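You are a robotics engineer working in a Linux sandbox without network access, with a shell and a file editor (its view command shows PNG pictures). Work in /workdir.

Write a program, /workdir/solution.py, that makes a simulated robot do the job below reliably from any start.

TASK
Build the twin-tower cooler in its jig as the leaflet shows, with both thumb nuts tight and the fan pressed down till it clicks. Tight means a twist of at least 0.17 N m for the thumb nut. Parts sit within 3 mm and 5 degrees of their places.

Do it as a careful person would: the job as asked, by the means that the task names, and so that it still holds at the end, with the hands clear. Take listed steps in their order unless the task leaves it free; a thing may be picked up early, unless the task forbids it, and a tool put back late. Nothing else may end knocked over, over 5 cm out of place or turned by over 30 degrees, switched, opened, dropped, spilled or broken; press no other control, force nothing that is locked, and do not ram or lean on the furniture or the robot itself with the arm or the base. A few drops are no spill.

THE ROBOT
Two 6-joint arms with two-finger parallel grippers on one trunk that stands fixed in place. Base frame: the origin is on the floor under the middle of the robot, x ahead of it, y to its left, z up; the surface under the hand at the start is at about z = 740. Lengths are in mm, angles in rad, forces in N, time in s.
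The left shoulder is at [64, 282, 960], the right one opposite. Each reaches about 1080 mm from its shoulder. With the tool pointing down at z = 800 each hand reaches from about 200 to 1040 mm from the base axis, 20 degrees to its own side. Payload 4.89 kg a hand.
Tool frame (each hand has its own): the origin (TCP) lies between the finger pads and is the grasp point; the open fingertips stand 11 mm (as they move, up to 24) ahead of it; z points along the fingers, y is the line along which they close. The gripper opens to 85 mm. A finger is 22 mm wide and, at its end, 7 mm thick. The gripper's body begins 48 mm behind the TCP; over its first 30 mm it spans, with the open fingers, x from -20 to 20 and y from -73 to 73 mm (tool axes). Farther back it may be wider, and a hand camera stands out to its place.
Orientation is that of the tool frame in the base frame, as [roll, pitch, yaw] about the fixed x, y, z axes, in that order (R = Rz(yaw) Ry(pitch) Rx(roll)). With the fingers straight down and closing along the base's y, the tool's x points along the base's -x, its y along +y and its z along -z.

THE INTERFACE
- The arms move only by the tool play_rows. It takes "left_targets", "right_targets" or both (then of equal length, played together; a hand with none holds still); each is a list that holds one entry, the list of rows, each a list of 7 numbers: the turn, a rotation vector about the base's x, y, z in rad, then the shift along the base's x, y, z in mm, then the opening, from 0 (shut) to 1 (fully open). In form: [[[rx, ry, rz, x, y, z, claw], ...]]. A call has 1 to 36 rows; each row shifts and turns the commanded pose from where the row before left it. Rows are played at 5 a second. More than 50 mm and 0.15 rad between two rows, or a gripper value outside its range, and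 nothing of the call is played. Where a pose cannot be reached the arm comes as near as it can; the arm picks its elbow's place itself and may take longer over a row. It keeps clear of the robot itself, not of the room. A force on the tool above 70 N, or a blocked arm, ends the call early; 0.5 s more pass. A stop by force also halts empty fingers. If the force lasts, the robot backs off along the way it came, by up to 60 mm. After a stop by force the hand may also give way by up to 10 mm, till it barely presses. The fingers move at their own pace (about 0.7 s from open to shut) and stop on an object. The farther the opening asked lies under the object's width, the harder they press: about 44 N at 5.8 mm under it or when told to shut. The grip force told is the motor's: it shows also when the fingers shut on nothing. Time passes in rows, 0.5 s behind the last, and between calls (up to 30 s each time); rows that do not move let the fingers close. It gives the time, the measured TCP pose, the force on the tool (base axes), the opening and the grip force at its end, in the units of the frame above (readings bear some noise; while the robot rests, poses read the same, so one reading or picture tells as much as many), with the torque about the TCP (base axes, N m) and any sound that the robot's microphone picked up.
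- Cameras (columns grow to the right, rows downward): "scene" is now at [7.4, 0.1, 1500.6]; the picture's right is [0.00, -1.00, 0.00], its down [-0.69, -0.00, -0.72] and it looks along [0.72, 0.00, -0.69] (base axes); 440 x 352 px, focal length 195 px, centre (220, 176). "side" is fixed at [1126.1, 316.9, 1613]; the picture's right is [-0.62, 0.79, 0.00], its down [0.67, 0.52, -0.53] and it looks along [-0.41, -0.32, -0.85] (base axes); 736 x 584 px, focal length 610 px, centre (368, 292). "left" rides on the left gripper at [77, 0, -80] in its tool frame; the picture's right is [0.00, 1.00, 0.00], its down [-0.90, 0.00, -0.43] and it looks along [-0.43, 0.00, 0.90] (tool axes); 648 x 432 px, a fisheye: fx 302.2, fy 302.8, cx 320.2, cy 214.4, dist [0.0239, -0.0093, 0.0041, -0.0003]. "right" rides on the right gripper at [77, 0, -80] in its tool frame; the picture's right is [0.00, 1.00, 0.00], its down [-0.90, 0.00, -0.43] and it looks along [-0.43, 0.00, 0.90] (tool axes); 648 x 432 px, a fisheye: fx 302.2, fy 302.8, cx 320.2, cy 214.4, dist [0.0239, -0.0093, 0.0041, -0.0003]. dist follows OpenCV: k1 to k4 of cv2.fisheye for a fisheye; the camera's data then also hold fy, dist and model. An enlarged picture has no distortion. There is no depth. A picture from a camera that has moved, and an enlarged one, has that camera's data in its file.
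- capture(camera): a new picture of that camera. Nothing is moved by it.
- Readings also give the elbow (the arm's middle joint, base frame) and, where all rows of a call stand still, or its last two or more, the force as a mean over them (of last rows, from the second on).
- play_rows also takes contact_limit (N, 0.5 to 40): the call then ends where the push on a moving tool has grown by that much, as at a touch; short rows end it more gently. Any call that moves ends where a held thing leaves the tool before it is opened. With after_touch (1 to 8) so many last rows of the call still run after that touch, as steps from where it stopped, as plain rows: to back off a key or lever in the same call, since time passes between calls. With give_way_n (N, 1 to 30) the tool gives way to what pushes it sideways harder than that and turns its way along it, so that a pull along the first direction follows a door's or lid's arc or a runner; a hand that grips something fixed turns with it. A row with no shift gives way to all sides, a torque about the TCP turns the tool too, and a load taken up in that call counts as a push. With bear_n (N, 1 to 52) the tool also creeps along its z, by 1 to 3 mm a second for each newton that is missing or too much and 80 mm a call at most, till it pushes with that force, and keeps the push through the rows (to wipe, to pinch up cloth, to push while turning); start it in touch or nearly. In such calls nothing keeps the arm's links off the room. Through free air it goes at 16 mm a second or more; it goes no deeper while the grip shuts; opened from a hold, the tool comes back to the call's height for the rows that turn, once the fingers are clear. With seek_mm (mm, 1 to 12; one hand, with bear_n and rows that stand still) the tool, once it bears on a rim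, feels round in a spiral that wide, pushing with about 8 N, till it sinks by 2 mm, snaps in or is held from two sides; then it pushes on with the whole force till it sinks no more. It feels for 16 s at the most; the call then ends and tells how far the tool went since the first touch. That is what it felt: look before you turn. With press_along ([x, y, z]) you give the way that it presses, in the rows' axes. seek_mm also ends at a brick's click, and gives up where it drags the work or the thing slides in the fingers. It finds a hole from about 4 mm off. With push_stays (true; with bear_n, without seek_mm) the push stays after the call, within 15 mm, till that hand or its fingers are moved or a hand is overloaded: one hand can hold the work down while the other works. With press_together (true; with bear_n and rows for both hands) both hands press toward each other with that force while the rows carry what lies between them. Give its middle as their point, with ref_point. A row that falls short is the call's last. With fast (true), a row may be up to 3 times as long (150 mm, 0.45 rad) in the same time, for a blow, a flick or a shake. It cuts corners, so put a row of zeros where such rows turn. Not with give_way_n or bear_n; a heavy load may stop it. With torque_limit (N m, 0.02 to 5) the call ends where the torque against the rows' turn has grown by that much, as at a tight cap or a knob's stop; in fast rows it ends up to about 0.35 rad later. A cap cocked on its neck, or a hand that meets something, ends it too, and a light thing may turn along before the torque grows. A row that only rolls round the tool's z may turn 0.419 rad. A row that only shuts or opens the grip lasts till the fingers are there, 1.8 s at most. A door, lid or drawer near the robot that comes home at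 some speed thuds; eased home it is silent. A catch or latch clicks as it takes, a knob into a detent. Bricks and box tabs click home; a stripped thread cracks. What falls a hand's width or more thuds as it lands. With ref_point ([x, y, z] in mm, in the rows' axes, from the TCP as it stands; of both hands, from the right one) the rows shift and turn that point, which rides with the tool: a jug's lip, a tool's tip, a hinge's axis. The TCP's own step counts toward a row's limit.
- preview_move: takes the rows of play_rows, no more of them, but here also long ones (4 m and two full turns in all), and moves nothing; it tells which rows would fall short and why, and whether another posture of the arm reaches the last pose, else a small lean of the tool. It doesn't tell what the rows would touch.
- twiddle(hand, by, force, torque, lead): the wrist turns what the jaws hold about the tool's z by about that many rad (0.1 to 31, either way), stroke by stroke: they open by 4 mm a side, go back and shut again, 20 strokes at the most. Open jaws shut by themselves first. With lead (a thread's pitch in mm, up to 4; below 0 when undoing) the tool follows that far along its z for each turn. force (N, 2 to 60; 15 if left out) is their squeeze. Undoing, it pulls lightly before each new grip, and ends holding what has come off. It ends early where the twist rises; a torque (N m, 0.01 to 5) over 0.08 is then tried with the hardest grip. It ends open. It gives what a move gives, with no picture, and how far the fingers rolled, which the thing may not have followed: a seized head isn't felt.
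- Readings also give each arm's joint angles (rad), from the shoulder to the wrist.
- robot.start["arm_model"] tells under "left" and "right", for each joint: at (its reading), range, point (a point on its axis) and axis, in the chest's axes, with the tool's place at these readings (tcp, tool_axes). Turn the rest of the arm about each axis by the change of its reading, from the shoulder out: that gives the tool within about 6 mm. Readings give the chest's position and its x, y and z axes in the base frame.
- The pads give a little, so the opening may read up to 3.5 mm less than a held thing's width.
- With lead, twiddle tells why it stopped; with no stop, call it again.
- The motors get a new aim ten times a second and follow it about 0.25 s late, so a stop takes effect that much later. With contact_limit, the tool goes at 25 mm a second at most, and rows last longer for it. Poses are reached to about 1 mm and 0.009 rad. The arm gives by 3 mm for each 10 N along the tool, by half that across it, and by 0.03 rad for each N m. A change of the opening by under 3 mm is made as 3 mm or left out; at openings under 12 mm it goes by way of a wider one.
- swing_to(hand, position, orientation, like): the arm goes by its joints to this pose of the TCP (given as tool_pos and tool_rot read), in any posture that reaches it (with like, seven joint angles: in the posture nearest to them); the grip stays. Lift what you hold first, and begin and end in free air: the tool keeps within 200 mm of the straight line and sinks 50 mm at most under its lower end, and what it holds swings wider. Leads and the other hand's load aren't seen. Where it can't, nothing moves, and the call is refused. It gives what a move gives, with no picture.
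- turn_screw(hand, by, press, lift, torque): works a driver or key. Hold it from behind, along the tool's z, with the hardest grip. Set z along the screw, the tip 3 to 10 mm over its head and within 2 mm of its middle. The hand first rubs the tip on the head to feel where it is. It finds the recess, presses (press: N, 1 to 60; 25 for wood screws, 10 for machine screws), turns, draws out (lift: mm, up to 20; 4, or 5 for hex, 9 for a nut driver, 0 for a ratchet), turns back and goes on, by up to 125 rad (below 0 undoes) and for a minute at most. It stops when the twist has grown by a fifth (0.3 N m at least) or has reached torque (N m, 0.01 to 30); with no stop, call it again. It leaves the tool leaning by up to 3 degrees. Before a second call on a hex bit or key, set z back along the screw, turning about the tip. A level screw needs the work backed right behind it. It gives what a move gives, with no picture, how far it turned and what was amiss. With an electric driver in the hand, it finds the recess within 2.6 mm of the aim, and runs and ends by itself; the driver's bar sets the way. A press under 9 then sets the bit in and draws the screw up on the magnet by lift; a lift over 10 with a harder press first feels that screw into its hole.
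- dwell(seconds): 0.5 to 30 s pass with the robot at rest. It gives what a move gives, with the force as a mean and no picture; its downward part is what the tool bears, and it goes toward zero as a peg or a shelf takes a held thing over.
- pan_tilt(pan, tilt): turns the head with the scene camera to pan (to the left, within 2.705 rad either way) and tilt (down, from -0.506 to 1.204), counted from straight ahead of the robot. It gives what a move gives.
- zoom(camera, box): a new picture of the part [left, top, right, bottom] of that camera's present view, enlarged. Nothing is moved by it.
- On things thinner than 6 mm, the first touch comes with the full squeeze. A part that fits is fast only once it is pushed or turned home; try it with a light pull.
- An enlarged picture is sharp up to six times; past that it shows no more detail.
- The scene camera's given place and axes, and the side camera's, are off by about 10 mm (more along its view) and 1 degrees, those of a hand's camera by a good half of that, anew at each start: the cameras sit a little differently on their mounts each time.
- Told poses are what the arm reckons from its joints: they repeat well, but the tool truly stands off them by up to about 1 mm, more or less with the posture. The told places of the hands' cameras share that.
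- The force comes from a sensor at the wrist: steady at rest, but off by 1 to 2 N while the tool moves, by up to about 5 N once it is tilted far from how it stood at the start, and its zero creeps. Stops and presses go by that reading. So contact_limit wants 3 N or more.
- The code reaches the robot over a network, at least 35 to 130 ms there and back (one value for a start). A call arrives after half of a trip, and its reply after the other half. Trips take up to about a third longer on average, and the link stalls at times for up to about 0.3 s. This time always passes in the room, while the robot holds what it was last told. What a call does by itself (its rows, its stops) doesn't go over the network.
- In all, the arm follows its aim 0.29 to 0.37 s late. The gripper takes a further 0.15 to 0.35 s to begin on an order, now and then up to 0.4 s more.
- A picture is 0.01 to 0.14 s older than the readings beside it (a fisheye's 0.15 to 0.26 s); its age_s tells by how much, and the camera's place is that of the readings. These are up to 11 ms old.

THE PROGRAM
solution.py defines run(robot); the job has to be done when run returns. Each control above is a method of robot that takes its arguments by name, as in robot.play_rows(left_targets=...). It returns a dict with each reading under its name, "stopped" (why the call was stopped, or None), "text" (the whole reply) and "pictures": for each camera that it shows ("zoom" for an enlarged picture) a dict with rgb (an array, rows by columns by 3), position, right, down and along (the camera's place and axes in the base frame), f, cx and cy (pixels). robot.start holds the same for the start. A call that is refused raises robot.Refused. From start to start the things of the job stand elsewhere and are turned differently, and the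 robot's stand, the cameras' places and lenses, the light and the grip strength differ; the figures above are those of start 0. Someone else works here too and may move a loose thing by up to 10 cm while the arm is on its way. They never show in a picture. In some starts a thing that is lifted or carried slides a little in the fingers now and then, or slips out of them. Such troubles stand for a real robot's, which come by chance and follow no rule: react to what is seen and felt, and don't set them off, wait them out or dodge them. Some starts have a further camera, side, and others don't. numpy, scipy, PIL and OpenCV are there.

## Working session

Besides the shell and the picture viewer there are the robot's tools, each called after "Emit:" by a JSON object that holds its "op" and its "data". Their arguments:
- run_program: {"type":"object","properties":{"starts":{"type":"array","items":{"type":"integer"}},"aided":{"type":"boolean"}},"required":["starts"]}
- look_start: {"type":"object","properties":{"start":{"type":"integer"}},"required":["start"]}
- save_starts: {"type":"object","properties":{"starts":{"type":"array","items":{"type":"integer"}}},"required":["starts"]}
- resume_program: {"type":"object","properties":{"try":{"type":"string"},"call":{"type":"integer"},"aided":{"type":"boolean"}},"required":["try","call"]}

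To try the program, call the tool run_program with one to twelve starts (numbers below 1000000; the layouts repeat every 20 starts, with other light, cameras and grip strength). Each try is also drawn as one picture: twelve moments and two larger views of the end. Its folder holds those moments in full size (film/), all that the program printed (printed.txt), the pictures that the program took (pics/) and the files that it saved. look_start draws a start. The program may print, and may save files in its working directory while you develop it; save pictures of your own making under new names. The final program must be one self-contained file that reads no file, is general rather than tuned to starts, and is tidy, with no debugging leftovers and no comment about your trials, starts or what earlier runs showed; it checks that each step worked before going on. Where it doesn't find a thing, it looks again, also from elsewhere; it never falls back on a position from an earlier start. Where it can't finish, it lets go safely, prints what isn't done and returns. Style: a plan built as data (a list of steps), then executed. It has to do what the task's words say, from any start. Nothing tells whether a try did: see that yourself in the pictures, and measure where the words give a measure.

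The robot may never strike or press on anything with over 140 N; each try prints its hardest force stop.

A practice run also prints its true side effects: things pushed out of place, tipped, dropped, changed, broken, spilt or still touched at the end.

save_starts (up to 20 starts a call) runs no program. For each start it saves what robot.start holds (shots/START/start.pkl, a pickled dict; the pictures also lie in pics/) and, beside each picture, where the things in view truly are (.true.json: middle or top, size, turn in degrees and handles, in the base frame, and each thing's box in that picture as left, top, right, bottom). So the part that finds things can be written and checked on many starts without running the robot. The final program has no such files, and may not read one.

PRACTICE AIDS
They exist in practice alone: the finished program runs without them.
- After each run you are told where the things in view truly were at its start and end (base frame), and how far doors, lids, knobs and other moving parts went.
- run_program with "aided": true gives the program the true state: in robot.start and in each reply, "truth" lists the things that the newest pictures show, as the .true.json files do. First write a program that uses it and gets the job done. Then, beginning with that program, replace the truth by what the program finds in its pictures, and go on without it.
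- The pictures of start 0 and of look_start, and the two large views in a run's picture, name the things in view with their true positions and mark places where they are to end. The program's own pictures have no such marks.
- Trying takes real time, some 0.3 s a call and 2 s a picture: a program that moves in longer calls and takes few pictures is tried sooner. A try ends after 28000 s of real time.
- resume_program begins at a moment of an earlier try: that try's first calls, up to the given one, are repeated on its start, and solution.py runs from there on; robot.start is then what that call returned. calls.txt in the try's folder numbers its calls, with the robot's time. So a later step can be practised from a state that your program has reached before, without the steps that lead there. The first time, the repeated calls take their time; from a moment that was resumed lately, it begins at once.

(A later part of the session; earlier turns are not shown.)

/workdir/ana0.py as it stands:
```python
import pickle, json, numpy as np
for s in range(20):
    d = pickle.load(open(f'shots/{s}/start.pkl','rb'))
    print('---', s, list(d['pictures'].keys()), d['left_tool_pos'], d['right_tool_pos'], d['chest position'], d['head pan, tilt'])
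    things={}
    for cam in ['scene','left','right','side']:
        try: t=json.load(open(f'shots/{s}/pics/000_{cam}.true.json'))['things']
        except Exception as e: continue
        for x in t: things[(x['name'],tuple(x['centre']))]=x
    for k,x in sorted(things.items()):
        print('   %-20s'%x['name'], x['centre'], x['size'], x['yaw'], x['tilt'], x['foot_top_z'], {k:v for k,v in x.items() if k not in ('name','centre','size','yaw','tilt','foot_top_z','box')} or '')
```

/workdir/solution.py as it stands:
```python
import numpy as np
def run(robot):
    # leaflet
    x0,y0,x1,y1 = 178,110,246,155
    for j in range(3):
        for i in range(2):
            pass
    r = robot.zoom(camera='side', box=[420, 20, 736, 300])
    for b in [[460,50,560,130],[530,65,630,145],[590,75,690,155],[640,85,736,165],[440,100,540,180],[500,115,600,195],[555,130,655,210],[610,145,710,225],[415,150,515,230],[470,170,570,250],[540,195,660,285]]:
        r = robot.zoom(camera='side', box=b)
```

Emit:
{"op": "run_program", "data": {"starts": [6]}}

```text
start 6: the program ran to its end; ended at 1 s after 12 calls; force stops 0; side effects: none; picture: runs/003_start6/film.png
truly, at the start (base frame, mm): grooved base middle [637.0, 84.0, 754.0], turned -81.0 degrees; clamp block middle [570.0, -99.0, 750.0], turned 127.0 degrees; u-shaped heat pipe middle [791.0, 259.0, 801.0], turned -87.0 degrees; u-shaped heat pipe middle [857.0, 262.0, 801.0], turned -87.0 degrees; fin pack middle [794.0, -169.0, 755.0], turned 127.0 degrees; fin pack middle [665.0, -289.0, 755.0], turned -123.0 degrees; fin pack middle [685.0, -139.0, 755.0], turned 27.0 degrees; fin pack middle [862.0, -343.0, 755.0], turned 145.0 degrees; tower cover middle [624.0, -6.0, 747.0], turned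 -122.0 degrees; tower cover middle [576.0, -202.0, 747.0], turned -59.0 degrees; thumb nut middle [869.0, -91.0, 751.0], turned -149.0 degrees; thumb nut middle [587.0, -381.0, 751.0], turned -100.0 degrees; tower fan middle [708.0, 159.0, 768.0], turned -92.0 degrees; fan rest middle [673.0, 218.0, 753.0], turned -92.0 degrees; pipe holder middle [836.0, 261.0, 760.0], turned -87.0 degrees
truly, at the end (base frame, mm): grooved base middle [637.0, 84.0, 754.0], turned -81.0 degrees; clamp block middle [570.0, -99.0, 750.0], turned 127.0 degrees; u-shaped heat pipe middle [791.0, 259.0, 801.0], turned -87.0 degrees; u-shaped heat pipe middle [857.0, 262.0, 801.0], turned -87.0 degrees; fin pack middle [794.0, -169.0, 755.0], turned 127.0 degrees; fin pack middle [665.0, -289.0, 755.0], turned -123.0 degrees; fin pack middle [685.0, -139.0, 755.0], turned 27.0 degrees; fin pack middle [862.0, -343.0, 755.0], turned 145.0 degrees; tower cover middle [624.0, -6.0, 747.0], turned -122.0 degrees; tower cover middle [576.0, -202.0, 747.0], turned -59.0 degrees; thumb nut middle [869.0, -91.0, 751.0], turned -149.0 degrees; thumb nut middle [587.0, -381.0, 751.0], turned -100.0 degrees; tower fan middle [708.0, 159.0, 768.0], turned -92.0 degrees; fan rest middle [673.0, 218.0, 753.0], turned -92.0 degrees; pipe holder middle [836.0, 261.0, 760.0], turned -87.0 degrees
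```

```bash
cd /workdir && cat > mont.py <<'EOF'
import sys
from PIL import Image
def mont(paths, out, cols=3, w=None):
    ims=[Image.open(p).convert('RGB') for p in paths]
    if w: ims=[im.resize((w,int(im.height*w/im.width)),Image.LANCZOS) for im in ims]
    cw=max(i.width for i in ims); ch=max(i.height for i in ims)
    rows=(len(ims)+cols-1)//cols
    W=Image.new('RGB',(cw*cols,ch*rows))
    for k,im in enumerate(ims): W.paste(im,((k%cols)*cw,(k//cols)*ch))
    W.save(out)
if __name__=='__main__':
    mont(sys.argv[4:], sys.argv[1], int(sys.argv[2]), int(sys.argv[3]) or None)
EOF
python3 mont.py m.png 4 490 runs/003_start6/pics/0*_zoom.png
```

```text
(no output)
```

View /workdir/m.png

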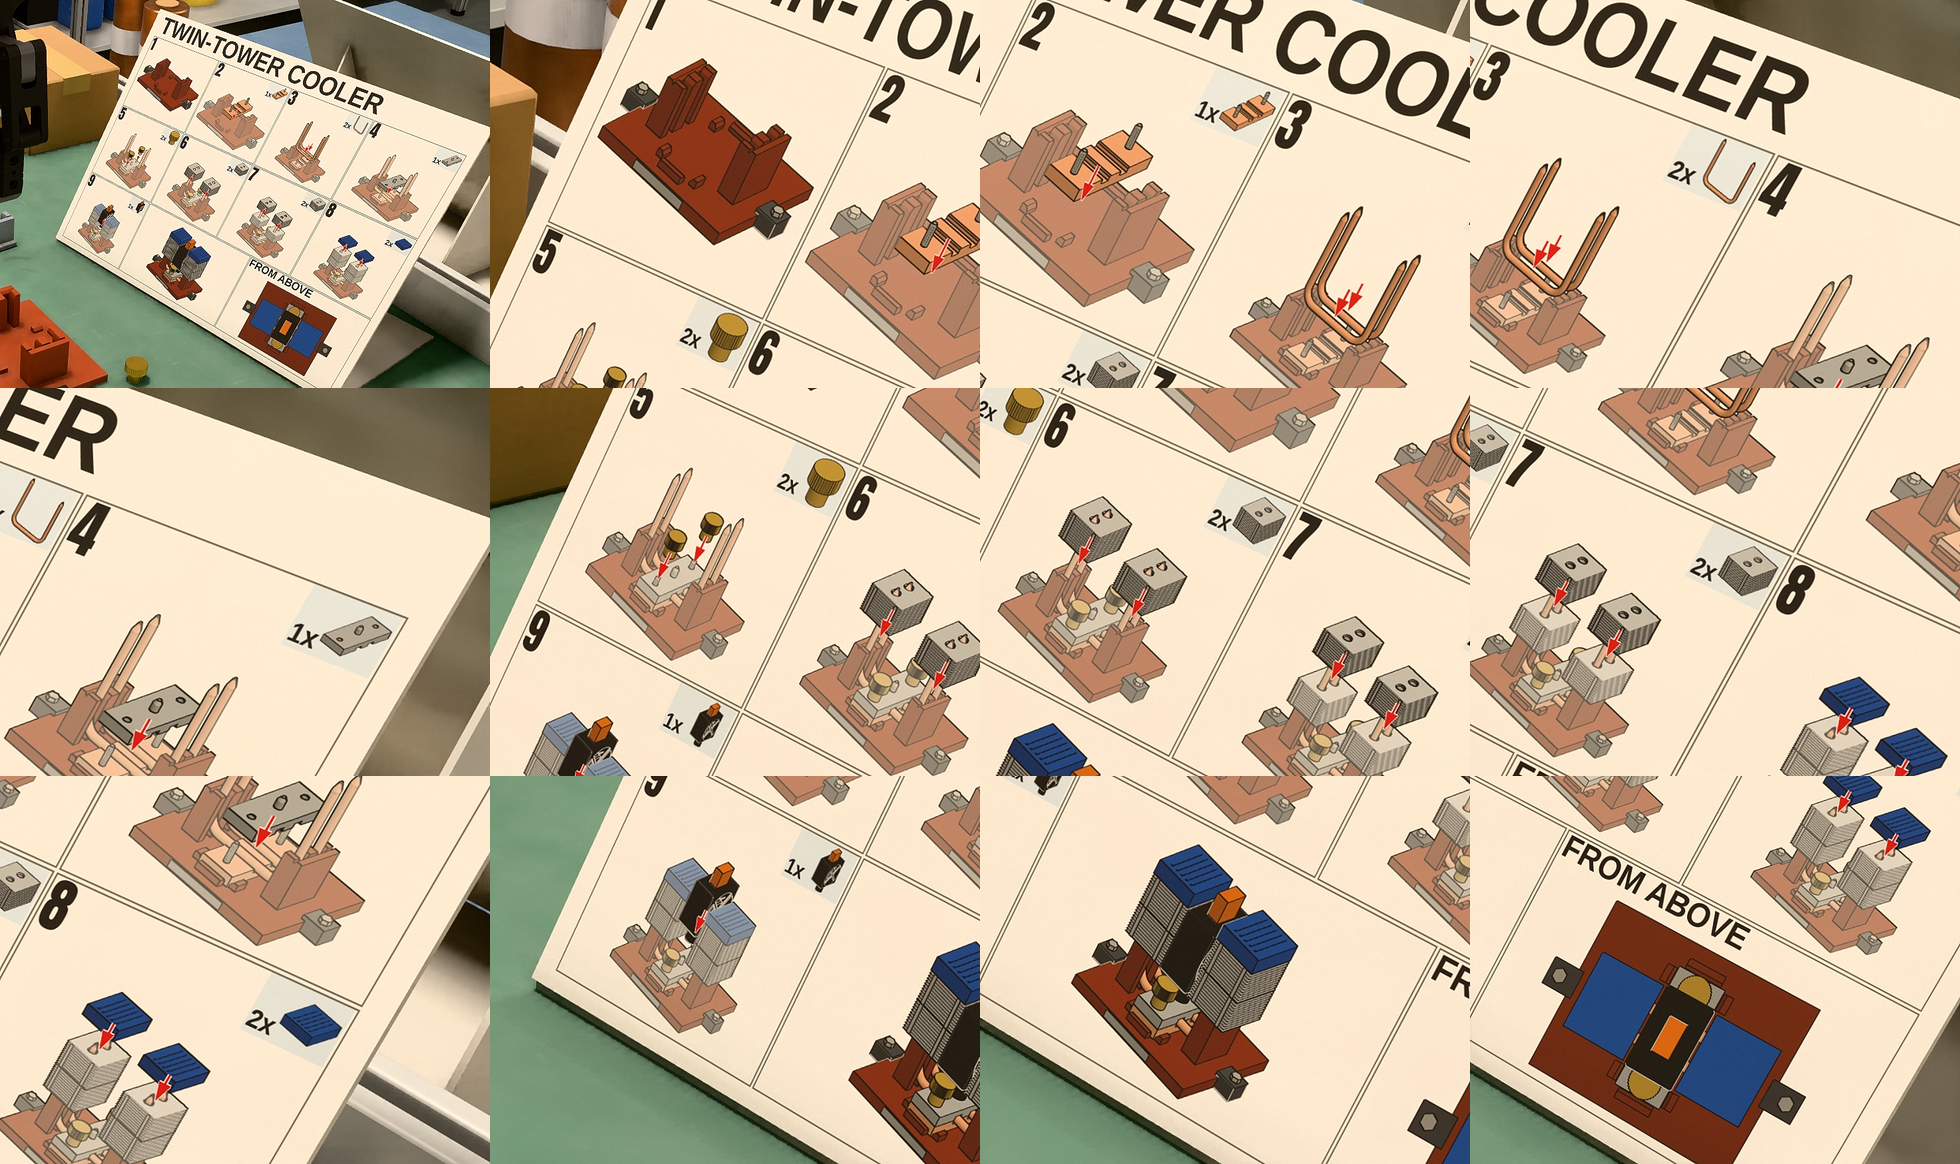

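```bash
mkdir -p /workdir/dev && cd /workdir && cat > dev/lib0.py <<'EOF'
import numpy as np, time, pickle
from scipy.spatial.transform import Rotation as Rot

def Rz(a): return Rot.from_rotvec([0,0,a]).as_matrix()
def Ry(a): return Rot.from_rotvec([0,a,0]).as_matrix()
def Rx(a): return Rot.from_rotvec([a,0,0]).as_matrix()
DOWN = np.diag([-1.,1,-1])
CAMP = np.array([77.,0,-80]); CAMA=np.array([-0.43,0,0.903])
class Bot:
    def __init__(s, robot):
        s.r=robot; s.last=dict(robot.start); s.claw={'left':1.,'right':1.}
    def upd(s, r):
        s.last.update(r); return r
    def pose(s,h):
        return np.array(s.last[h+'_tool_pos'],float), Rot.from_euler('xyz',s.last[h+'_tool_rot']).as_matrix()
    def rows(s,h,p,R,claw=None,step=40,astep=0.14):
        p0,R0=s.pose(h)
        if claw is not None: s.claw[h]=claw
        rv=Rot.from_matrix(R@R0.T).as_rotvec(); d=np.array(p,float)-p0
        n=int(max(1,np.ceil(np.linalg.norm(d)/step),np.ceil(np.linalg.norm(rv)/astep)))
        return [list(map(float,[*(rv/n),*(d/n),s.claw[h]])) for _ in range(n)]
    def move(s,h,p,R,claw=None,step=40,**kw):
        rows=s.rows(h,p,R,claw,step)
        for i in range(0,len(rows),36):
            r=s.upd(s.r.play_rows(**{h+'_targets':[rows[i:i+36]]},**kw))
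            if r['stopped']: print('stopped',r['stopped']); break
        return r
    def grip(s,h,claw):
        s.claw[h]=claw
        return s.upd(s.r.play_rows(**{h+'_targets':[[[0,0,0,0,0,0,claw]]]}))
    def view(s,h,target,dist,yaw,tilt=0.0):
        R=Rz(yaw)@Ry(tilt)@DOWN
        cam=np.array(target)-dist*(R@CAMA)
        return s.move(h,cam-R@CAMP,R)
EOF
cat dev/lib0.py > solution.py; cat >> solution.py <<'EOF'
def run(robot):
    b=Bot(robot)
    t=time.time()
    r=b.move('left',[600,305,1075],DOWN); print(time.time()-t, r['text'], list(r['pictures'])); t=time.time()
    r=robot.capture(camera='left'); print(time.time()-t, r['text'], list(r['pictures']), r['pictures']['left'].keys()); t=time.time()
    r=robot.zoom(camera='left',box=[220,150,420,283]); print(time.time()-t, r['text'], {k:(v if k!='rgb' else v.shape) for k,v in r['pictures']['zoom'].items()}); t=time.time()
    r=robot.zoom(camera='left',box=[0,0,200,200]); print(time.time()-t, r['text'], {k:(v if k!='rgb' else v.shape) for k,v in r['pictures']['zoom'].items()}); t=time.time()
    r=robot.zoom(camera='left',box=[100,70,548,368]); print(time.time()-t, r['text'], {k:(v if k!='rgb' else v.shape) for k,v in r['pictures']['zoom'].items()}); t=time.time()
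    r=robot.zoom(camera='left',box=[0,0,648,432]); print(time.time()-t, r['text'], {k:(v if k!='rgb' else v.shape) for k,v in r['pictures']['zoom'].items()}); t=time.time()
    r=robot.preview_move(left_targets=[[[0,0,0,100,-600,-200,1]]]); print(time.time()-t, r); t=time.time()
    r=robot.dwell(seconds=0.5); print(time.time()-t, r['text']); t=time.time()
    for a in [0.5,1.0,1.5,2.0,2.5,3.0]:
        r=b.move('left',[600,305,1075],Rz(a)@DOWN); print(a, time.time()-t, r['left_tool_pos'], r['left_tool_rot'], r['left_joint angles'], r['stopped']); t=time.time()
    r=b.grip('left',0.3); print(r['text'])
    r=b.grip('left',0.0); print(r['text'])
EOF
```

```text
(no output)
```

Emit:
{"op": "run_program", "data": {"starts": [0]}}

```text
start 0: the program ran to its end; ended at 15 s after 16 calls; force stops 0; side effects: none; picture: runs/004_start0/film.png
truly, at the start (base frame, mm): grooved base middle [645.0, -44.0, 754.0], turned -91.0 degrees; clamp block middle [654.0, 48.0, 750.0], turned 82.0 degrees; u-shaped heat pipe middle [858.0, 272.0, 801.0], turned -90.0 degrees; u-shaped heat pipe middle [924.0, 272.0, 801.0], turned -90.0 degrees; fin pack middle [652.0, -182.0, 755.0], turned -87.0 degrees; fin pack middle [965.0, -12.0, 755.0], turned -100.0 degrees; fin pack middle [866.0, -122.0, 755.0], turned 8.0 degrees; fin pack middle [987.0, -231.0, 755.0], turned -96.0 degrees; tower cover middle [857.0, -346.0, 747.0], turned 26.0 degrees; tower cover middle [776.0, -223.0, 747.0], turned 98.0 degrees; thumb nut middle [642.0, -363.0, 751.0], turned 132.0 degrees; thumb nut middle [640.0, -260.0, 751.0], turned 11.0 degrees; tower fan middle [754.0, 160.0, 775.0], turned -24.0 degrees; fan rest middle [716.0, 168.0, 753.0], turned -59.0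 degrees; pipe holder middle [902.0, 272.0, 760.0], turned -90.0 degrees
truly, at the end (base frame, mm): grooved base middle [645.0, -44.0, 754.0], turned -91.0 degrees; clamp block middle [654.0, 48.0, 750.0], turned 82.0 degrees; u-shaped heat pipe middle [858.0, 272.0, 801.0], turned -90.0 degrees; u-shaped heat pipe middle [924.0, 272.0, 801.0], turned -90.0 degrees; fin pack middle [652.0, -182.0, 755.0], turned -87.0 degrees; fin pack middle [965.0, -12.0, 755.0], turned -100.0 degrees; fin pack middle [866.0, -122.0, 755.0], turned 8.0 degrees; fin pack middle [987.0, -231.0, 755.0], turned -96.0 degrees; tower cover middle [857.0, -346.0, 747.0], turned 26.0 degrees; tower cover middle [776.0, -223.0, 747.0], turned 98.0 degrees; thumb nut middle [642.0, -363.0, 751.0], turned 132.0 degrees; thumb nut middle [640.0, -260.0, 751.0], turned 11.0 degrees; tower fan middle [754.0, 160.0, 775.0], turned -24.0 degrees; fan rest middle [716.0, 168.0, 753.0], turned -59.0 degrees; pipe holder middle [902.0, 272.0, 760.0], turned -90.0 degrees
n, tilt: [0.002, 0.761]
0.5 0.8532695770263672 [601.0, 305.5, 1075.1] [3.142, 0.0, -2.639] [-0.037, 0.117, 0.0, 1.62, 1.738, 1.571, 0.466] None
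1.0 0.8107204437255859 [599.6, 304.8, 1075.1] [-3.141, 0.0, -2.141] [-0.035, 0.115, 0.0, 1.623, 1.738, 1.571, 0.965] None
1.5 0.9382755756378174 [599.8, 304.8, 1075.2] [3.142, 0.0, -1.644] [-0.035, 0.115, 0.0, 1.621, 1.737, 1.571, 1.463] None
2.0 0.8820309638977051 [600.5, 305.2, 1075.3] [3.14, 0.0, -1.14] [-0.035, 0.117, 0.0, 1.62, 1.737, 1.571, 1.967] None
2.5 0.8223106861114502 [600.4, 304.8, 1074.6] [3.14, 0.0, -0.646] [-0.035, 0.117, 0.0, 1.621, 1.738, 1.569, 2.459] None
3.0 0.8425953388214111 [599.7, 304.9, 1074.6] [3.14, -0.002, -0.136] [-0.037, 0.113, 0.0, 1.625, 1.742, 1.569, 2.971] None
time_s: 13.6
left_tool_pos: [599.7, 304.9, 1074.7]
left_tool_rot: [3.14, -0.002, -0.14]
left_contact_force: [0.5, 0.2, -0.2]
left_mean force: [0.36, 0.47, 0.02]
left_ft_torque: [-0.04, 0.1, 0.01]
left_gripper_width: 25.2
left_grasp_force: 0.0
left_joint angles: [-0.037, 0.113, 0.0, 1.625, 1.742, 1.569, 2.967]
left_elbow: [108.1, 415.2, 1382.0]
right_tool_pos: [600.3, -262.1, 1001.8]
right_tool_rot: [-3.141, 0.0, 3.14]
right_contact_force: [0.2, 0.7, 0.2]
right_mean force: [0.02, 0.85, -0.02]
right_ft_torque: [-0.1, 0.02, 0.01]
right_gripper_width: 85.3
right_grasp_force: 0.1
right_joint angles: [0.044, 0.185, 0.0, 1.735, 1.92, 1.571, 0.045]
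right_elbow: [137.9, -410.0, 1378.1]
left joints allow a turn about the tool's z of: [5.934, 0.0]
chest position: [0.1, 0.1, 960.1]
chest axes: [[1.0, 0.0, 0.0], [0.0, 1.0, 0.0], [0.0, 0.0, 1.0]]
head pan, tilt: [0.002, 0.761]
time_s: 14.9
left_tool_pos: [599.7, 304.9, 1074.7]
left_tool_rot: [3.14, -0.002, -0.14]
left_contact_force: [0.4, 0.7, -0.1]
left_mean force: [0.42, 0.46, -0.06]
left_ft_torque: [-0.11, 0.09, 0.0]
left_gripper_width: 0.0
left_grasp_force: 33.2
left_joint angles: [-0.037, 0.113, 0.0, 1.625, 1.742, 1.569, 2.967]
left_elbow: [108.1, 415.2, 1382.0]
right_tool_pos: [600.3, -262.1, 1001.8]
right_tool_rot: [-3.141, 0.0, 3.14]
right_contact_force: [0.0, 1.1, -0.5]
right_mean force: [0.0, 0.9, -0.04]
right_ft_torque: [-0.15, 0.0, 0.01]
right_gripper_width: 85.3
right_grasp_force: 0.1
right_joint angles: [0.044, 0.185, 0.0, 1.735, 1.92, 1.571, 0.045]
right_elbow: [137.9, -410.0, 1378.1]
left joints allow a turn about the tool's z of: [5.934, 0.0]
chest position: [0.1, 0.1, 960.1]
chest axes: [[1.0, 0.0, 0.0], [0.0, 1.0, 0.0], [0.0, 0.0, 1.0]]
head pan, tilt: [0.002, 0.761]
```

```bash
cd /workdir && cat runs/004_start0/printed.txt; cat runs/004_start0/calls.txt; ls runs/004_start0/pics
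```

```text
0.8753552436828613 time_s: 1.3
left_tool_pos: [599.1, 305.4, 1075.0]
left_tool_rot: [-3.14, 0.003, 3.142]
left_contact_force: [0.2, 0.5, -0.5]
left_ft_torque: [-0.07, 0.05, 0.01]
left_gripper_width: 85.3
left_grasp_force: 0.1
left_joint angles: [-0.037, 0.112, 0.0, 1.627, 1.742, 1.569, -0.037]
left_elbow: [108.0, 414.9, 1382.0]
right_tool_pos: [600.3, -262.0, 1001.8]
right_tool_rot: [-3.141, 0.0, 3.142]
right_contact_force: [-0.1, 0.9, 0.1]
right_ft_torque: [-0.13, 0.0, 0.01]
right_gripper_width: 85.3
right_grasp_force: 0.0
right_joint angles: [0.044, 0.185, 0.0, 1.735, 1.92, 1.571, 0.044]
right_elbow: [137.9, -410.0, 1378.1]
left joints allow a turn about the tool's z of: [2.967, -2.967]
chest position: [0.0, 0.1, 960.1]
chest axes: [[1.0, 0.0001, 0.0], [-0.0001, 1.0, 0.0], [0.0, 0.0, 1.0]]
head pan, tilt: [0.002, 0.761] []
1.2471940517425537 taken ['left'] dict_keys(['position', 'right', 'down', 'along', 'f', 'cx', 'cy', 'fy', 'dist', 'model', 'age_s', 'rgb'])
0.8268125057220459 3.08 times; it has an f, cx and cy of its own {'position': array([ 522.2,  305.1, 1155.2]), 'right': array([-9.0e-04,  1.0e+00, -1.7e-03]), 'down': array([0.9023, 0.0016, 0.4313]), 'along': array([ 0.4313, -0.0011, -0.9023]), 'f': 929.7, 'cx': 324.6, 'cy': 316.8, 'age_s': 0.218, 'rgb': (648, 648, 3)}
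0.8102579116821289 1.02 times; it has an f, cx and cy of its own {'position': array([ 522.3,  305.1, 1155.1]), 'right': array([-9.0e-04,  1.0e+00, -1.7e-03]), 'down': array([0.9025, 0.0015, 0.4308]), 'along': array([ 0.4308, -0.0011, -0.9025]), 'f': 309.4, 'cx': 663.3, 'cy': 663.3, 'age_s': 0.198, 'rgb': (648, 648, 3)}
0.81101393699646 1.06 times; it has an f, cx and cy of its own {'position': array([ 522.3,  305. , 1155.2]), 'right': array([-9.0e-04,  1.0e+00, -1.6e-03]), 'down': array([0.9026, 0.0015, 0.4307]), 'along': array([ 0.4307, -0.0011, -0.9026]), 'f': 321.2, 'cx': 315.5, 'cy': 315.7, 'age_s': 0.221, 'rgb': (648, 648, 3)}
0.7949261665344238 0.50 times; it has an f, cx and cy of its own {'position': array([ 522.4,  305. , 1155.3]), 'right': array([-8.0e-04,  1.0e+00, -1.6e-03]), 'down': array([0.9026, 0.0014, 0.4306]), 'along': array([ 0.4306, -0.0011, -0.9026]), 'f': 151.1, 'cx': 323.8, 'cy': 323.8, 'age_s': 0.211, 'rgb': (648, 648, 3)}
0.14315533638000488 {'stopped': None, 'text': 'left hand would fall short: row 1 (row 1: the arm would meet the other arm; short by 80.0 mm and 0.0 rad; no clear posture reaches the last pose from here)', 'left hand would fall short': 'row 1 (row 1: the arm would meet the other arm; short by 80.0 mm and 0.0 rad; no clear posture reaches the last pose from here)', 'pictures': {}}
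0.555382490158081 time_s: 2.9
left_tool_pos: [599.5, 305.3, 1075.0]
left_tool_rot: [3.141, 0.0, -3.141]
left_contact_force: [0.4, 0.4, -0.1]
left_mean force: [0.31, 0.61, -0.07]
left_ft_torque: [-0.07, 0.07, 0.0]
left_gripper_width: 85.3
left_grasp_force: 0.1
left_joint angles: [-0.037, 0.115, 0.0, 1.623, 1.738, 1.571, -0.037]
left_elbow: [108.8, 415.0, 1381.7]
right_tool_pos: [600.3, -262.1, 1001.8]
right_tool_rot: [-3.141, 0.0, 3.142]
right_contact_force: [-0.1, 0.9, 0.1]
right_mean force: [0.03, 0.85, 0.06]
right_ft_torque: [-0.14, -0.02, 0.01]
right_gripper_width: 85.3
right_grasp_force: 0.1
right_joint angles: [0.044, 0.185, 0.0, 1.735, 1.92, 1.571, 0.045]
right_elbow: [137.9, -410.0, 1378.1]
chest position: [0.1, 0.1, 960.1]
chest axes: [[1.0, 0.0, 0.0], [0.0, 1.0, 0.0], [0.0, 0.0, 1.0]]
head pan, tilt: [0.002, 0.761]
0.5 0.8532695770263672 [601.0, 305.5, 1075.1] [3.142, 0.0, -2.639] [-0.037, 0.117, 0.0, 1.62, 1.738, 1.571, 0.466] None
1.0 0.8107204437255859 [599.6, 304.8, 1075.1] [-3.141, 0.0, -2.141] [-0.035, 0.115, 0.0, 1.623, 1.738, 1.571, 0.965] None
1.5 0.9382755756378174 [599.8, 304.8, 1075.2] [3.142, 0.0, -1.644] [-0.035, 0.115, 0.0, 1.621, 1.737, 1.571, 1.463] None
2.0 0.8820309638977051 [600.5, 305.2, 1075.3] [3.14, 0.0, -1.14] [-0.035, 0.117, 0.0, 1.62, 1.737, 1.571, 1.967] None
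2.5 0.8223106861114502 [600.4, 304.8, 1074.6] [3.14, 0.0, -0.646] [-0.035, 0.117, 0.0, 1.621, 1.738, 1.569, 2.459] None
3.0 0.8425953388214111 [599.7, 304.9, 1074.6] [3.14, -0.002, -0.136] [-0.037, 0.113, 0.0, 1.625, 1.742, 1.569, 2.971] None
time_s: 13.6
left_tool_pos: [599.7, 304.9, 1074.7]
left_tool_rot: [3.14, -0.002, -0.14]
left_contact_force: [0.5, 0.2, -0.2]
left_mean force: [0.36, 0.47, 0.02]
left_ft_torque: [-0.04, 0.1, 0.01]
left_gripper_width: 25.2
left_grasp_force: 0.0
left_joint angles: [-0.037, 0.113, 0.0, 1.625, 1.742, 1.569, 2.967]
left_elbow: [108.1, 415.2, 1382.0]
right_tool_pos: [600.3, -262.1, 1001.8]
right_tool_rot: [-3.141, 0.0, 3.14]
right_contact_force: [0.2, 0.7, 0.2]
right_mean force: [0.02, 0.85, -0.02]
right_ft_torque: [-0.1, 0.02, 0.01]
right_gripper_width: 85.3
right_grasp_force: 0.1
right_joint angles: [0.044, 0.185, 0.0, 1.735, 1.92, 1.571, 0.045]
right_elbow: [137.9, -410.0, 1378.1]
left joints allow a turn about the tool's z of: [5.934, 0.0]
chest position: [0.1, 0.1, 960.1]
chest axes: [[1.0, 0.0, 0.0], [0.0, 1.0, 0.0], [0.0, 0.0, 1.0]]
head pan, tilt: [0.002, 0.761]
time_s: 14.9
left_tool_pos: [599.7, 304.9, 1074.7]
left_tool_rot: [3.14, -0.002, -0.14]
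left_contact_force: [0.4, 0.7, -0.1]
left_mean force: [0.42, 0.46, -0.06]
left_ft_torque: [-0.11, 0.09, 0.0]
left_gripper_width: 0.0
left_grasp_force: 33.2
left_joint angles: [-0.037, 0.113, 0.0, 1.625, 1.742, 1.569, 2.967]
left_elbow: [108.1, 415.2, 1382.0]
right_tool_pos: [600.3, -262.1, 1001.8]
right_tool_rot: [-3.141, 0.0, 3.14]
right_contact_force: [0.0, 1.1, -0.5]
right_mean force: [0.0, 0.9, -0.04]
right_ft_torque: [-0.15, 0.0, 0.01]
right_gripper_width: 85.3
right_grasp_force: 0.1
right_joint angles: [0.044, 0.185, 0.0, 1.735, 1.92, 1.571, 0.045]
right_elbow: [137.9, -410.0, 1378.1]
left joints allow a turn about the tool's z of: [5.934, 0.0]
chest position: [0.1, 0.1, 960.1]
chest axes: [[1.0, 0.0, 0.0], [0.0, 1.0, 0.0], [0.0, 0.0, 1.0]]
head pan, tilt: [0.002, 0.761]
1 1.3 s play_rows
2 1.4 s capture
3 1.5 s zoom
4 1.6 s zoom
5 1.6 s zoom
6 1.7 s zoom
7 1.8 s preview_move
8 2.9 s dwell
9 4.4 s play_rows
10 5.9 s play_rows
11 7.4 s play_rows
12 8.9 s play_rows
13 10.4 s play_rows
14 11.9 s play_rows
15 13.6 s play_rows
16 14.9 s play_rows
000_left.json
000_left.png
000_right.json
000_right.png
000_scene.json
000_scene.png
000_side.json
000_side.png
002_left.json
002_left.png
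003_zoom.json
003_zoom.png
004_zoom.json
004_zoom.png
005_zoom.json
005_zoom.png
006_zoom.json
006_zoom.png
```

```bash
cd /workdir && cat dev/lib0.py > solution.py; cat >> solution.py <<'EOF'
def run(robot):
    b=Bot(robot)
    def still(h,n=2): return b.upd(robot.play_rows(**{h+'_targets':[[[0,0,0,0,0,0,b.claw[h]]]*n]}))
    def show(tag,h='left'):
        p,R=b.pose(h); print(tag, p, np.round(Rot.from_matrix(R@DOWN.T).as_rotvec(),4), b.last[h+'_joint angles'])
    b.move('left',[600,250,1000],DOWN); show('a'); still('left'); show('still'); b.upd(robot.dwell(seconds=1)); show('dwell')
    for i in range(8):
        b.upd(robot.play_rows(left_targets=[[[0,0,0,0.25,0,0,1],[0,0,0,0,0,0,1],[0,0,0,0,0,0,1]]])); show('+.25x')
    for i in range(8):
        b.upd(robot.play_rows(left_targets=[[[0,0,0,0,-0.25,0,1],[0,0,0,0,0,0,1],[0,0,0,0,0,0,1]]])); show('-.25y')
    for i in range(6):
        b.upd(robot.play_rows(left_targets=[[[0,0,0.002,0,0,0,1],[0,0,0,0,0,0,1],[0,0,0,0,0,0,1]]])); show('+.002rz')
    for i in range(10):
        b.upd(robot.play_rows(left_targets=[[[0,0,0,0,0,-1,1],[0,0,0,0,0,0,1],[0,0,0,0,0,0,1]]])); show('-1z')
    b.move('left',[600,250,1000],DOWN)
    b.view('right',[600,250,1060],330,np.pi/2,-np.radians(64.5)); still('right'); show('r','right')
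    for yaw in (np.pi/2, 0):
        b.move('left',[600,250,1000],Rz(yaw)@DOWN)
        for c in ((1,0.7,0.5,0.3,0.1) if yaw else (0.1,)):
            b.grip('left',c); still('left'); show('g%.1f %.1f'%(c,b.last['left_gripper_width']))
            robot.zoom(camera='right',box=[215,110,425,320])
    robot.capture(camera='right')
EOF
```

```text
(no output)
```

Emit:
{"op": "run_program", "data": {"starts": [0]}}

```text
start 0: the program ran to its end; ended at 72 s after 59 calls; force stops 0; side effects: none; picture: runs/005_start0/film.png
truly, at the start (base frame, mm): grooved base middle [645.0, -44.0, 754.0], turned -91.0 degrees; clamp block middle [654.0, 48.0, 750.0], turned 82.0 degrees; u-shaped heat pipe middle [858.0, 272.0, 801.0], turned -90.0 degrees; u-shaped heat pipe middle [924.0, 272.0, 801.0], turned -90.0 degrees; fin pack middle [652.0, -182.0, 755.0], turned -87.0 degrees; fin pack middle [965.0, -12.0, 755.0], turned -100.0 degrees; fin pack middle [866.0, -122.0, 755.0], turned 8.0 degrees; fin pack middle [987.0, -231.0, 755.0], turned -96.0 degrees; tower cover middle [857.0, -346.0, 747.0], turned 26.0 degrees; tower cover middle [776.0, -223.0, 747.0], turned 98.0 degrees; thumb nut middle [642.0, -363.0, 751.0], turned 132.0 degrees; thumb nut middle [640.0, -260.0, 751.0], turned 11.0 degrees; tower fan middle [754.0, 160.0, 775.0], turned -24.0 degrees; fan rest middle [716.0, 168.0, 753.0], turned -59.0 degrees; pipe holder middle [902.0, 272.0, 760.0], turned -90.0 degrees
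truly, at the end (base frame, mm): grooved base middle [645.0, -44.0, 754.0], turned -91.0 degrees; clamp block middle [654.0, 48.0, 750.0], turned 82.0 degrees; u-shaped heat pipe middle [858.0, 272.0, 801.0], turned -90.0 degrees; u-shaped heat pipe middle [924.0, 272.0, 801.0], turned -90.0 degrees; fin pack middle [652.0, -182.0, 755.0], turned -87.0 degrees; fin pack middle [965.0, -12.0, 755.0], turned -100.0 degrees; fin pack middle [866.0, -122.0, 755.0], turned 8.0 degrees; fin pack middle [987.0, -231.0, 755.0], turned -96.0 degrees; tower cover middle [857.0, -346.0, 747.0], turned 26.0 degrees; tower cover middle [776.0, -223.0, 747.0], turned 98.0 degrees; thumb nut middle [642.0, -363.0, 751.0], turned 132.0 degrees; thumb nut middle [640.0, -260.0, 751.0], turned 11.0 degrees; tower fan middle [754.0, 160.0, 775.0], turned -24.0 degrees; fan rest middle [716.0, 168.0, 753.0], turned -59.0 degrees; pipe holder middle [902.0, 272.0, 760.0], turned -90.0 degrees
.8 249.2 999.8] [0.0004 0.     0.0006] [0.066, 0.199, 0.0, 1.723, 1.922, 1.571, 0.066]
-.25y [601.9 248.2 999.9] [0.0004 0.     0.0006] [0.068, 0.199, 0.0, 1.723, 1.922, 1.571, 0.068]
+.002rz [601.9 248.2 999.9] [0.0004 0.     0.0006] [0.068, 0.199, 0.0, 1.723, 1.922, 1.571, 0.068]
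+.002rz [601.9 248.2 999.9] [0.0004 0.     0.0006] [0.068, 0.199, 0.0, 1.723, 1.922, 1.571, 0.068]
+.002rz [601.9 248.2 999.9] [0.0004 0.     0.0006] [0.068, 0.199, 0.0, 1.723, 1.922, 1.571, 0.068]
+.002rz [601.9 248.2 999.9] [0.0006 0.     0.0086] [0.068, 0.199, 0.0, 1.723, 1.922, 1.571, 0.077]
+.002rz [601.9 248.2 999.9] [0.0006 0.     0.0086] [0.068, 0.199, 0.0, 1.723, 1.922, 1.571, 0.077]
+.002rz [601.9 248.2 999.9] [0.0006 0.     0.0086] [0.068, 0.199, 0.0, 1.723, 1.922, 1.571, 0.077]
-1z [601.8 248.3 998.6] [0.0006 0.     0.0086] [0.068, 0.201, 0.0, 1.724, 1.925, 1.571, 0.077]
-1z [601.8 248.2 997.7] [0.0006 0.     0.0086] [0.068, 0.201, 0.0, 1.726, 1.927, 1.571, 0.077]
-1z [601.7 248.  996.7] [0.0006 0.     0.0086] [0.068, 0.202, 0.0, 1.728, 1.93, 1.571, 0.077]
-1z [601.5 248.1 995.6] [0.0006 0.     0.0086] [0.068, 0.202, 0.0, 1.73, 1.932, 1.571, 0.077]
-1z [601.8 248.  994.9] [0.0006 0.     0.0086] [0.068, 0.204, 0.0, 1.731, 1.936, 1.571, 0.077]
-1z [601.8 248.1 993.8] [0.0006 0.     0.0086] [0.07, 0.204, 0.0, 1.733, 1.937, 1.571, 0.077]
-1z [601.6 248.9 993.1] [0.0006 0.     0.0086] [0.068, 0.204, 0.0, 1.735, 1.939, 1.571, 0.075]
-1z [601.6 249.  992.1] [0.0006 0.     0.0086] [0.068, 0.206, 0.0, 1.737, 1.941, 1.571, 0.075]
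-1z [601.8 248.8 991.2] [0.0006 0.     0.0086] [0.068, 0.206, 0.0, 1.738, 1.944, 1.571, 0.075]
-1z [601.9 248.8 990.2] [0.0006 0.     0.0086] [0.068, 0.208, 0.0, 1.738, 1.946, 1.571, 0.075]
r [ 600.    24.7 1095.3] [ 0.8729 -0.8742  1.3838] [0.166, 0.325, 0.0, 1.77, 2.433, 0.476, -1.192]
g1.0 85.3 [599.6 249.8 999.8] [-3.0000e-04  2.8000e-03  1.5706e+00] [0.066, 0.194, 0.0, 1.73, 1.922, 1.569, 1.637]
g0.7 59.3 [599.6 249.8 999.7] [-3.0000e-04  2.8000e-03  1.5706e+00] [0.066, 0.194, 0.0, 1.73, 1.922, 1.569, 1.637]
g0.5 42.4 [599.6 249.8 999.8] [-3.0000e-04  2.8000e-03  1.5706e+00] [0.066, 0.194, 0.0, 1.73, 1.922, 1.569, 1.637]
g0.3 25.2 [599.6 249.8 999.8] [-3.0000e-04  2.8000e-03  1.5706e+00] [0.066, 0.194, 0.0, 1.73, 1.922, 1.569, 1.637]
g0.1 8.8 [599.6 249.8 999.8] [-3.0000e-04  2.8000e-03  1.5706e+00] [0.066, 0.194, 0.0, 1.73, 1.922, 1.569, 1.637]
g0.1 8.8 [599.5 249.7 999.7] [-0.0006  0.     -0.0016] [0.066, 0.194, 0.0, 1.73, 1.923, 1.571, 0.066]
```

```bash
cd /workdir && head -20 runs/005_start0/printed.txt | cut -c1-60; python3 mont.py m.png 3 0 runs/005_start0/pics/0*_zoom.png; cat runs/005_start0/pics/*zoom.json | head -c 400
```

```text
a [599.6 250.2 999.8] [ 0.0004 -0.002   0.0006] [0.066, 0.19
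still [599.7 250.3 999.9] [0.0004 0.     0.0006] [0.065, 0.1
dwell [599.7 250.3 999.9] [0.0004 0.     0.0006] [0.065, 0.1
+.25x [599.7 250.3 999.9] [0.0004 0.     0.0006] [0.065, 0.1
+.25x [599.7 250.3 999.9] [0.0004 0.     0.0006] [0.065, 0.1
+.25x [600.8 250.4 999.9] [0.0004 0.     0.0006] [0.065, 0.1
+.25x [600.8 250.4 999.9] [0.0004 0.     0.0006] [0.065, 0.1
+.25x [600.8 250.4 999.9] [0.0004 0.     0.0006] [0.065, 0.1
+.25x [600.8 250.4 999.9] [0.0004 0.     0.0006] [0.065, 0.1
+.25x [601.9 250.3 999.8] [0.0004 0.     0.0006] [0.065, 0.1
+.25x [601.9 250.3 999.8] [0.0004 0.     0.0006] [0.065, 0.1
-.25y [601.9 250.3 999.8] [0.0004 0.     0.0006] [0.065, 0.1
-.25y [601.9 250.3 999.8] [0.0004 0.     0.0006] [0.065, 0.1
-.25y [601.8 249.2 999.8] [0.0004 0.     0.0006] [0.066, 0.1
-.25y [601.8 249.2 999.8] [0.0004 0.     0.0006] [0.066, 0.1
-.25y [601.8 249.2 999.8] [0.0004 0.     0.0006] [0.066, 0.1
-.25y [601.8 249.2 999.8] [0.0004 0.     0.0006] [0.066, 0.1
-.25y [601.8 249.2 999.8] [0.0004 0.     0.0006] [0.066, 0.1
-.25y [601.9 248.2 999.9] [0.0004 0.     0.0006] [0.068, 0.1
+.002rz [601.9 248.2 999.9] [0.0004 0.     0.0006] [0.068, 0
{"position": [598.3, -80.3, 1060.4], "right": [-1.0, 0.0024, 0.0022], "down": [0.0022, 0.0025, 1.0], "along": [0.0024, 1.0, -0.0025], "f": 861.3, "cx": 324.6, "cy": 321.9, "age_s": 0.221}{"position": [598.3, -80.3, 1060.4], "right": [-1.0, 0.0024, 0.0022], "down": [0.0022, 0.0025, 1.0], "along": [0.0024, 1.0, -0.0025], "f": 861.3, "cx": 324.6, "cy": 321.9, "age_s": 0.225}{"position": [598.3, -80.3
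```

View /workdir/m.png

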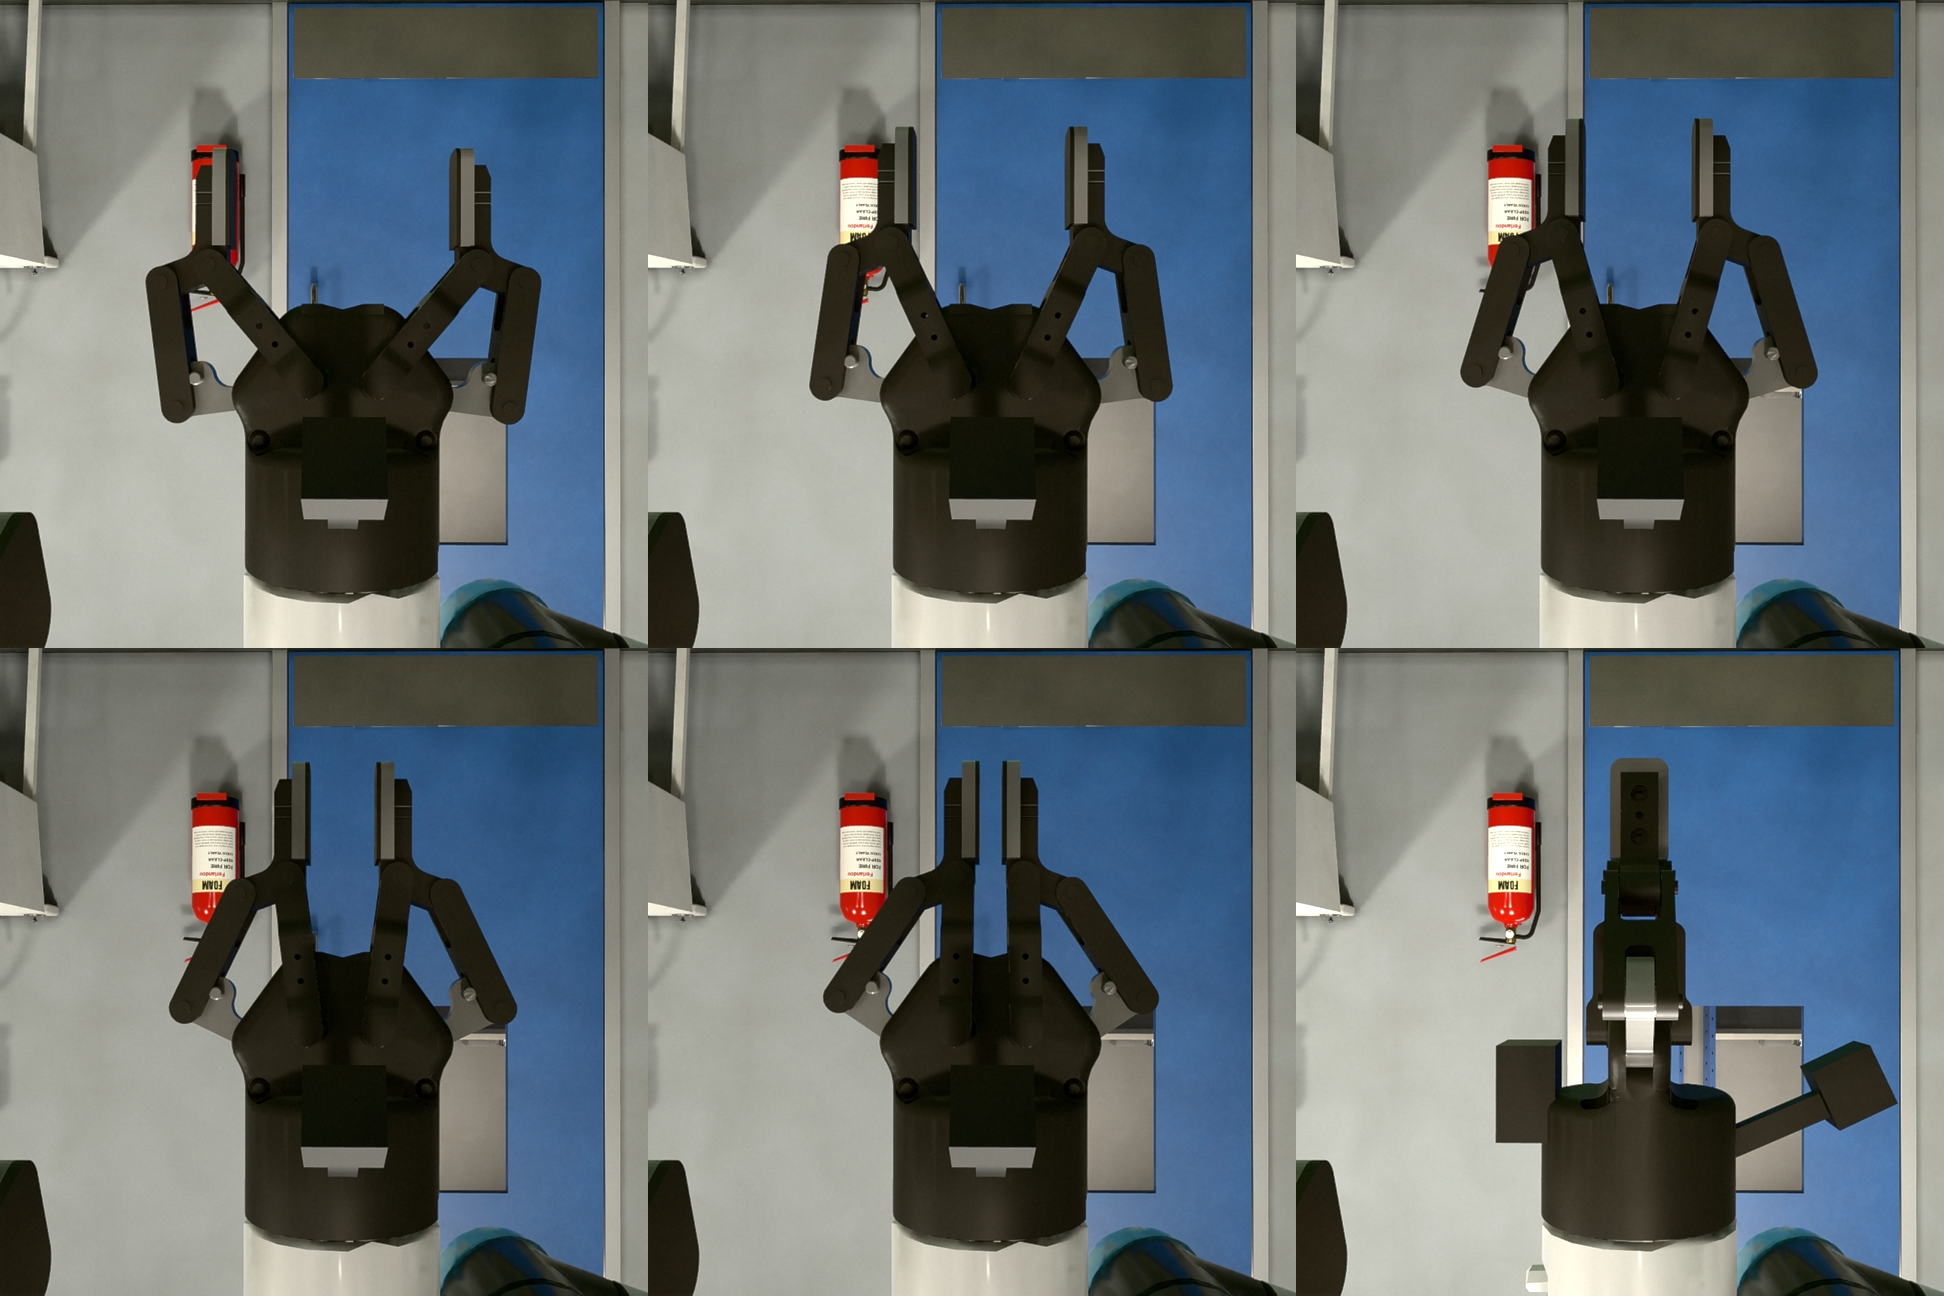

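```bash
cd /workdir && python3 ana0.py | sed -n '/^--- 19/,$p' | cut -c1-100; cat dev/lib0.py > solution.py; cat >> solution.py <<'EOF'
def run(robot):
    b=Bot(robot)
    def still(h,n=2): return b.upd(robot.play_rows(**{h+'_targets':[[[0,0,0,0,0,0,b.claw[h]]]*n]}))
    def shot(h,tag,target,dist,yaw,tilt,size):
        b.view(h,target,dist,np.radians(yaw),np.radians(tilt)); still(h)
        half=302*size/2/dist
        r=robot.zoom(camera=h,box=[int(320-half),int(214-half),int(320+half),int(214+half)])
        pic=r['pictures']['zoom']
        out.append(dict(tag=tag,hand=h,pic=pic,pose=b.pose(h),width=b.last[h+'_gripper_width']))
    out=[]
    T={}
    for t in robot.start['truth']: T.setdefault(t['name'],[]).append(np.array(t['centre']))
    b.move('right',[450,-450,1100],DOWN)
    jig=[660,185,760]
    for yaw,tilt,dist in [(0,10,260),(80,0,240),(-80,0,240),(160,15,280),(-160,15,280),(0,-20,260),(40,25,330)]:
        shot('left','jig',jig,dist,yaw,tilt,200)
    for name,size,dist in [('pipe holder',200,290),('fan rest',110,190),('grooved base',110,190),('clamp block',110,190),('tower fan',130,210),('thumb nut',60,180)]:
        c=T[name][0].copy()
        if name=='pipe holder': c[2]+=35
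        for yaw,tilt in [(-70,-15),(20,-15),(110,-10),(20,25)]:
            shot('left',name,c,dist,yaw,tilt,size)
    b.move('left',[450,450,1100],DOWN)
    for name,size,dist in [('fin pack',100,190),('tower cover',100,190)]:
        c=min(T[name],key=lambda p:p[0])
        for yaw,tilt in [(-70,-15),(20,-15),(110,-10),(20,25)]:
            shot('right',name,c,dist,yaw,tilt,size)
    pickle.dump(dict(views=out,truth=robot.start['truth']),open('geo.pkl','wb'))
EOF
```

```text
--- 19 ['scene', 'right', 'left', 'side'] [570.2, 407.4, 1083.5] [545.6, -128.9, 1035.8] [0.1, -0.0,
   clamp block          [473.0, 210.0, 750.0] [36.0, 88.0, 20.0] 163.0 0 [740.0, 760.0] 
   fan rest             [560.0, 365.0, 753.0] [72.0, 72.0, 26.0] -90.0 0 [740.0, 766.0] 
   fin pack             [479.0, -146.0, 755.0] [50.0, 56.0, 30.0] -82.0 0 [740.0, 770.0] 
   fin pack             [605.0, -168.0, 755.0] [50.0, 56.0, 30.0] -48.0 0 [740.0, 770.0] 
   fin pack             [644.0, -3.0, 755.0] [50.0, 56.0, 30.0] 102.0 0 [740.0, 770.0] 
   fin pack             [865.0, -195.0, 755.0] [50.0, 56.0, 30.0] 131.0 0 [740.0, 770.0] 
   grooved base         [558.0, 263.0, 754.0] [36.0, 88.0, 29.0] 27.0 0 [740.0, 769.0] 
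   pipe holder          [696.0, 405.0, 760.0] [128.0, 116.0, 40.0] -103.0 0 [740.0, 780.0] 
   thumb nut            [526.0, -55.0, 751.0] [24.0, 24.0, 22.0] -25.0 0 [740.0, 762.0] 
   thumb nut            [656.0, 293.0, 751.0] [24.0, 24.0, 22.0] 39.0 0 [740.0, 762.0] 
   tower cover          [617.0, -298.0, 747.0] [50.0, 56.0, 14.0] -6.0 0 [740.0, 754.0] 
   tower cover          [748.0, -71.0, 747.0] [50.0, 56.0, 14.0] 46.0 0 [740.0, 754.0] 
   tower fan            [485.0, 86.0, 759.0] [38.0, 60.0, 106.0] 175.0 90 [740.0, 778.0] 
   u-shaped heat pipe   [653.0, 415.0, 801.0] [102.0, 8.0, 109.0] -103.0 0 [747.0, 856.0] 
   u-shaped heat pipe   [717.0, 400.0, 801.0] [102.0, 8.0, 109.0] -103.0 0 [747.0, 856.0] 
```

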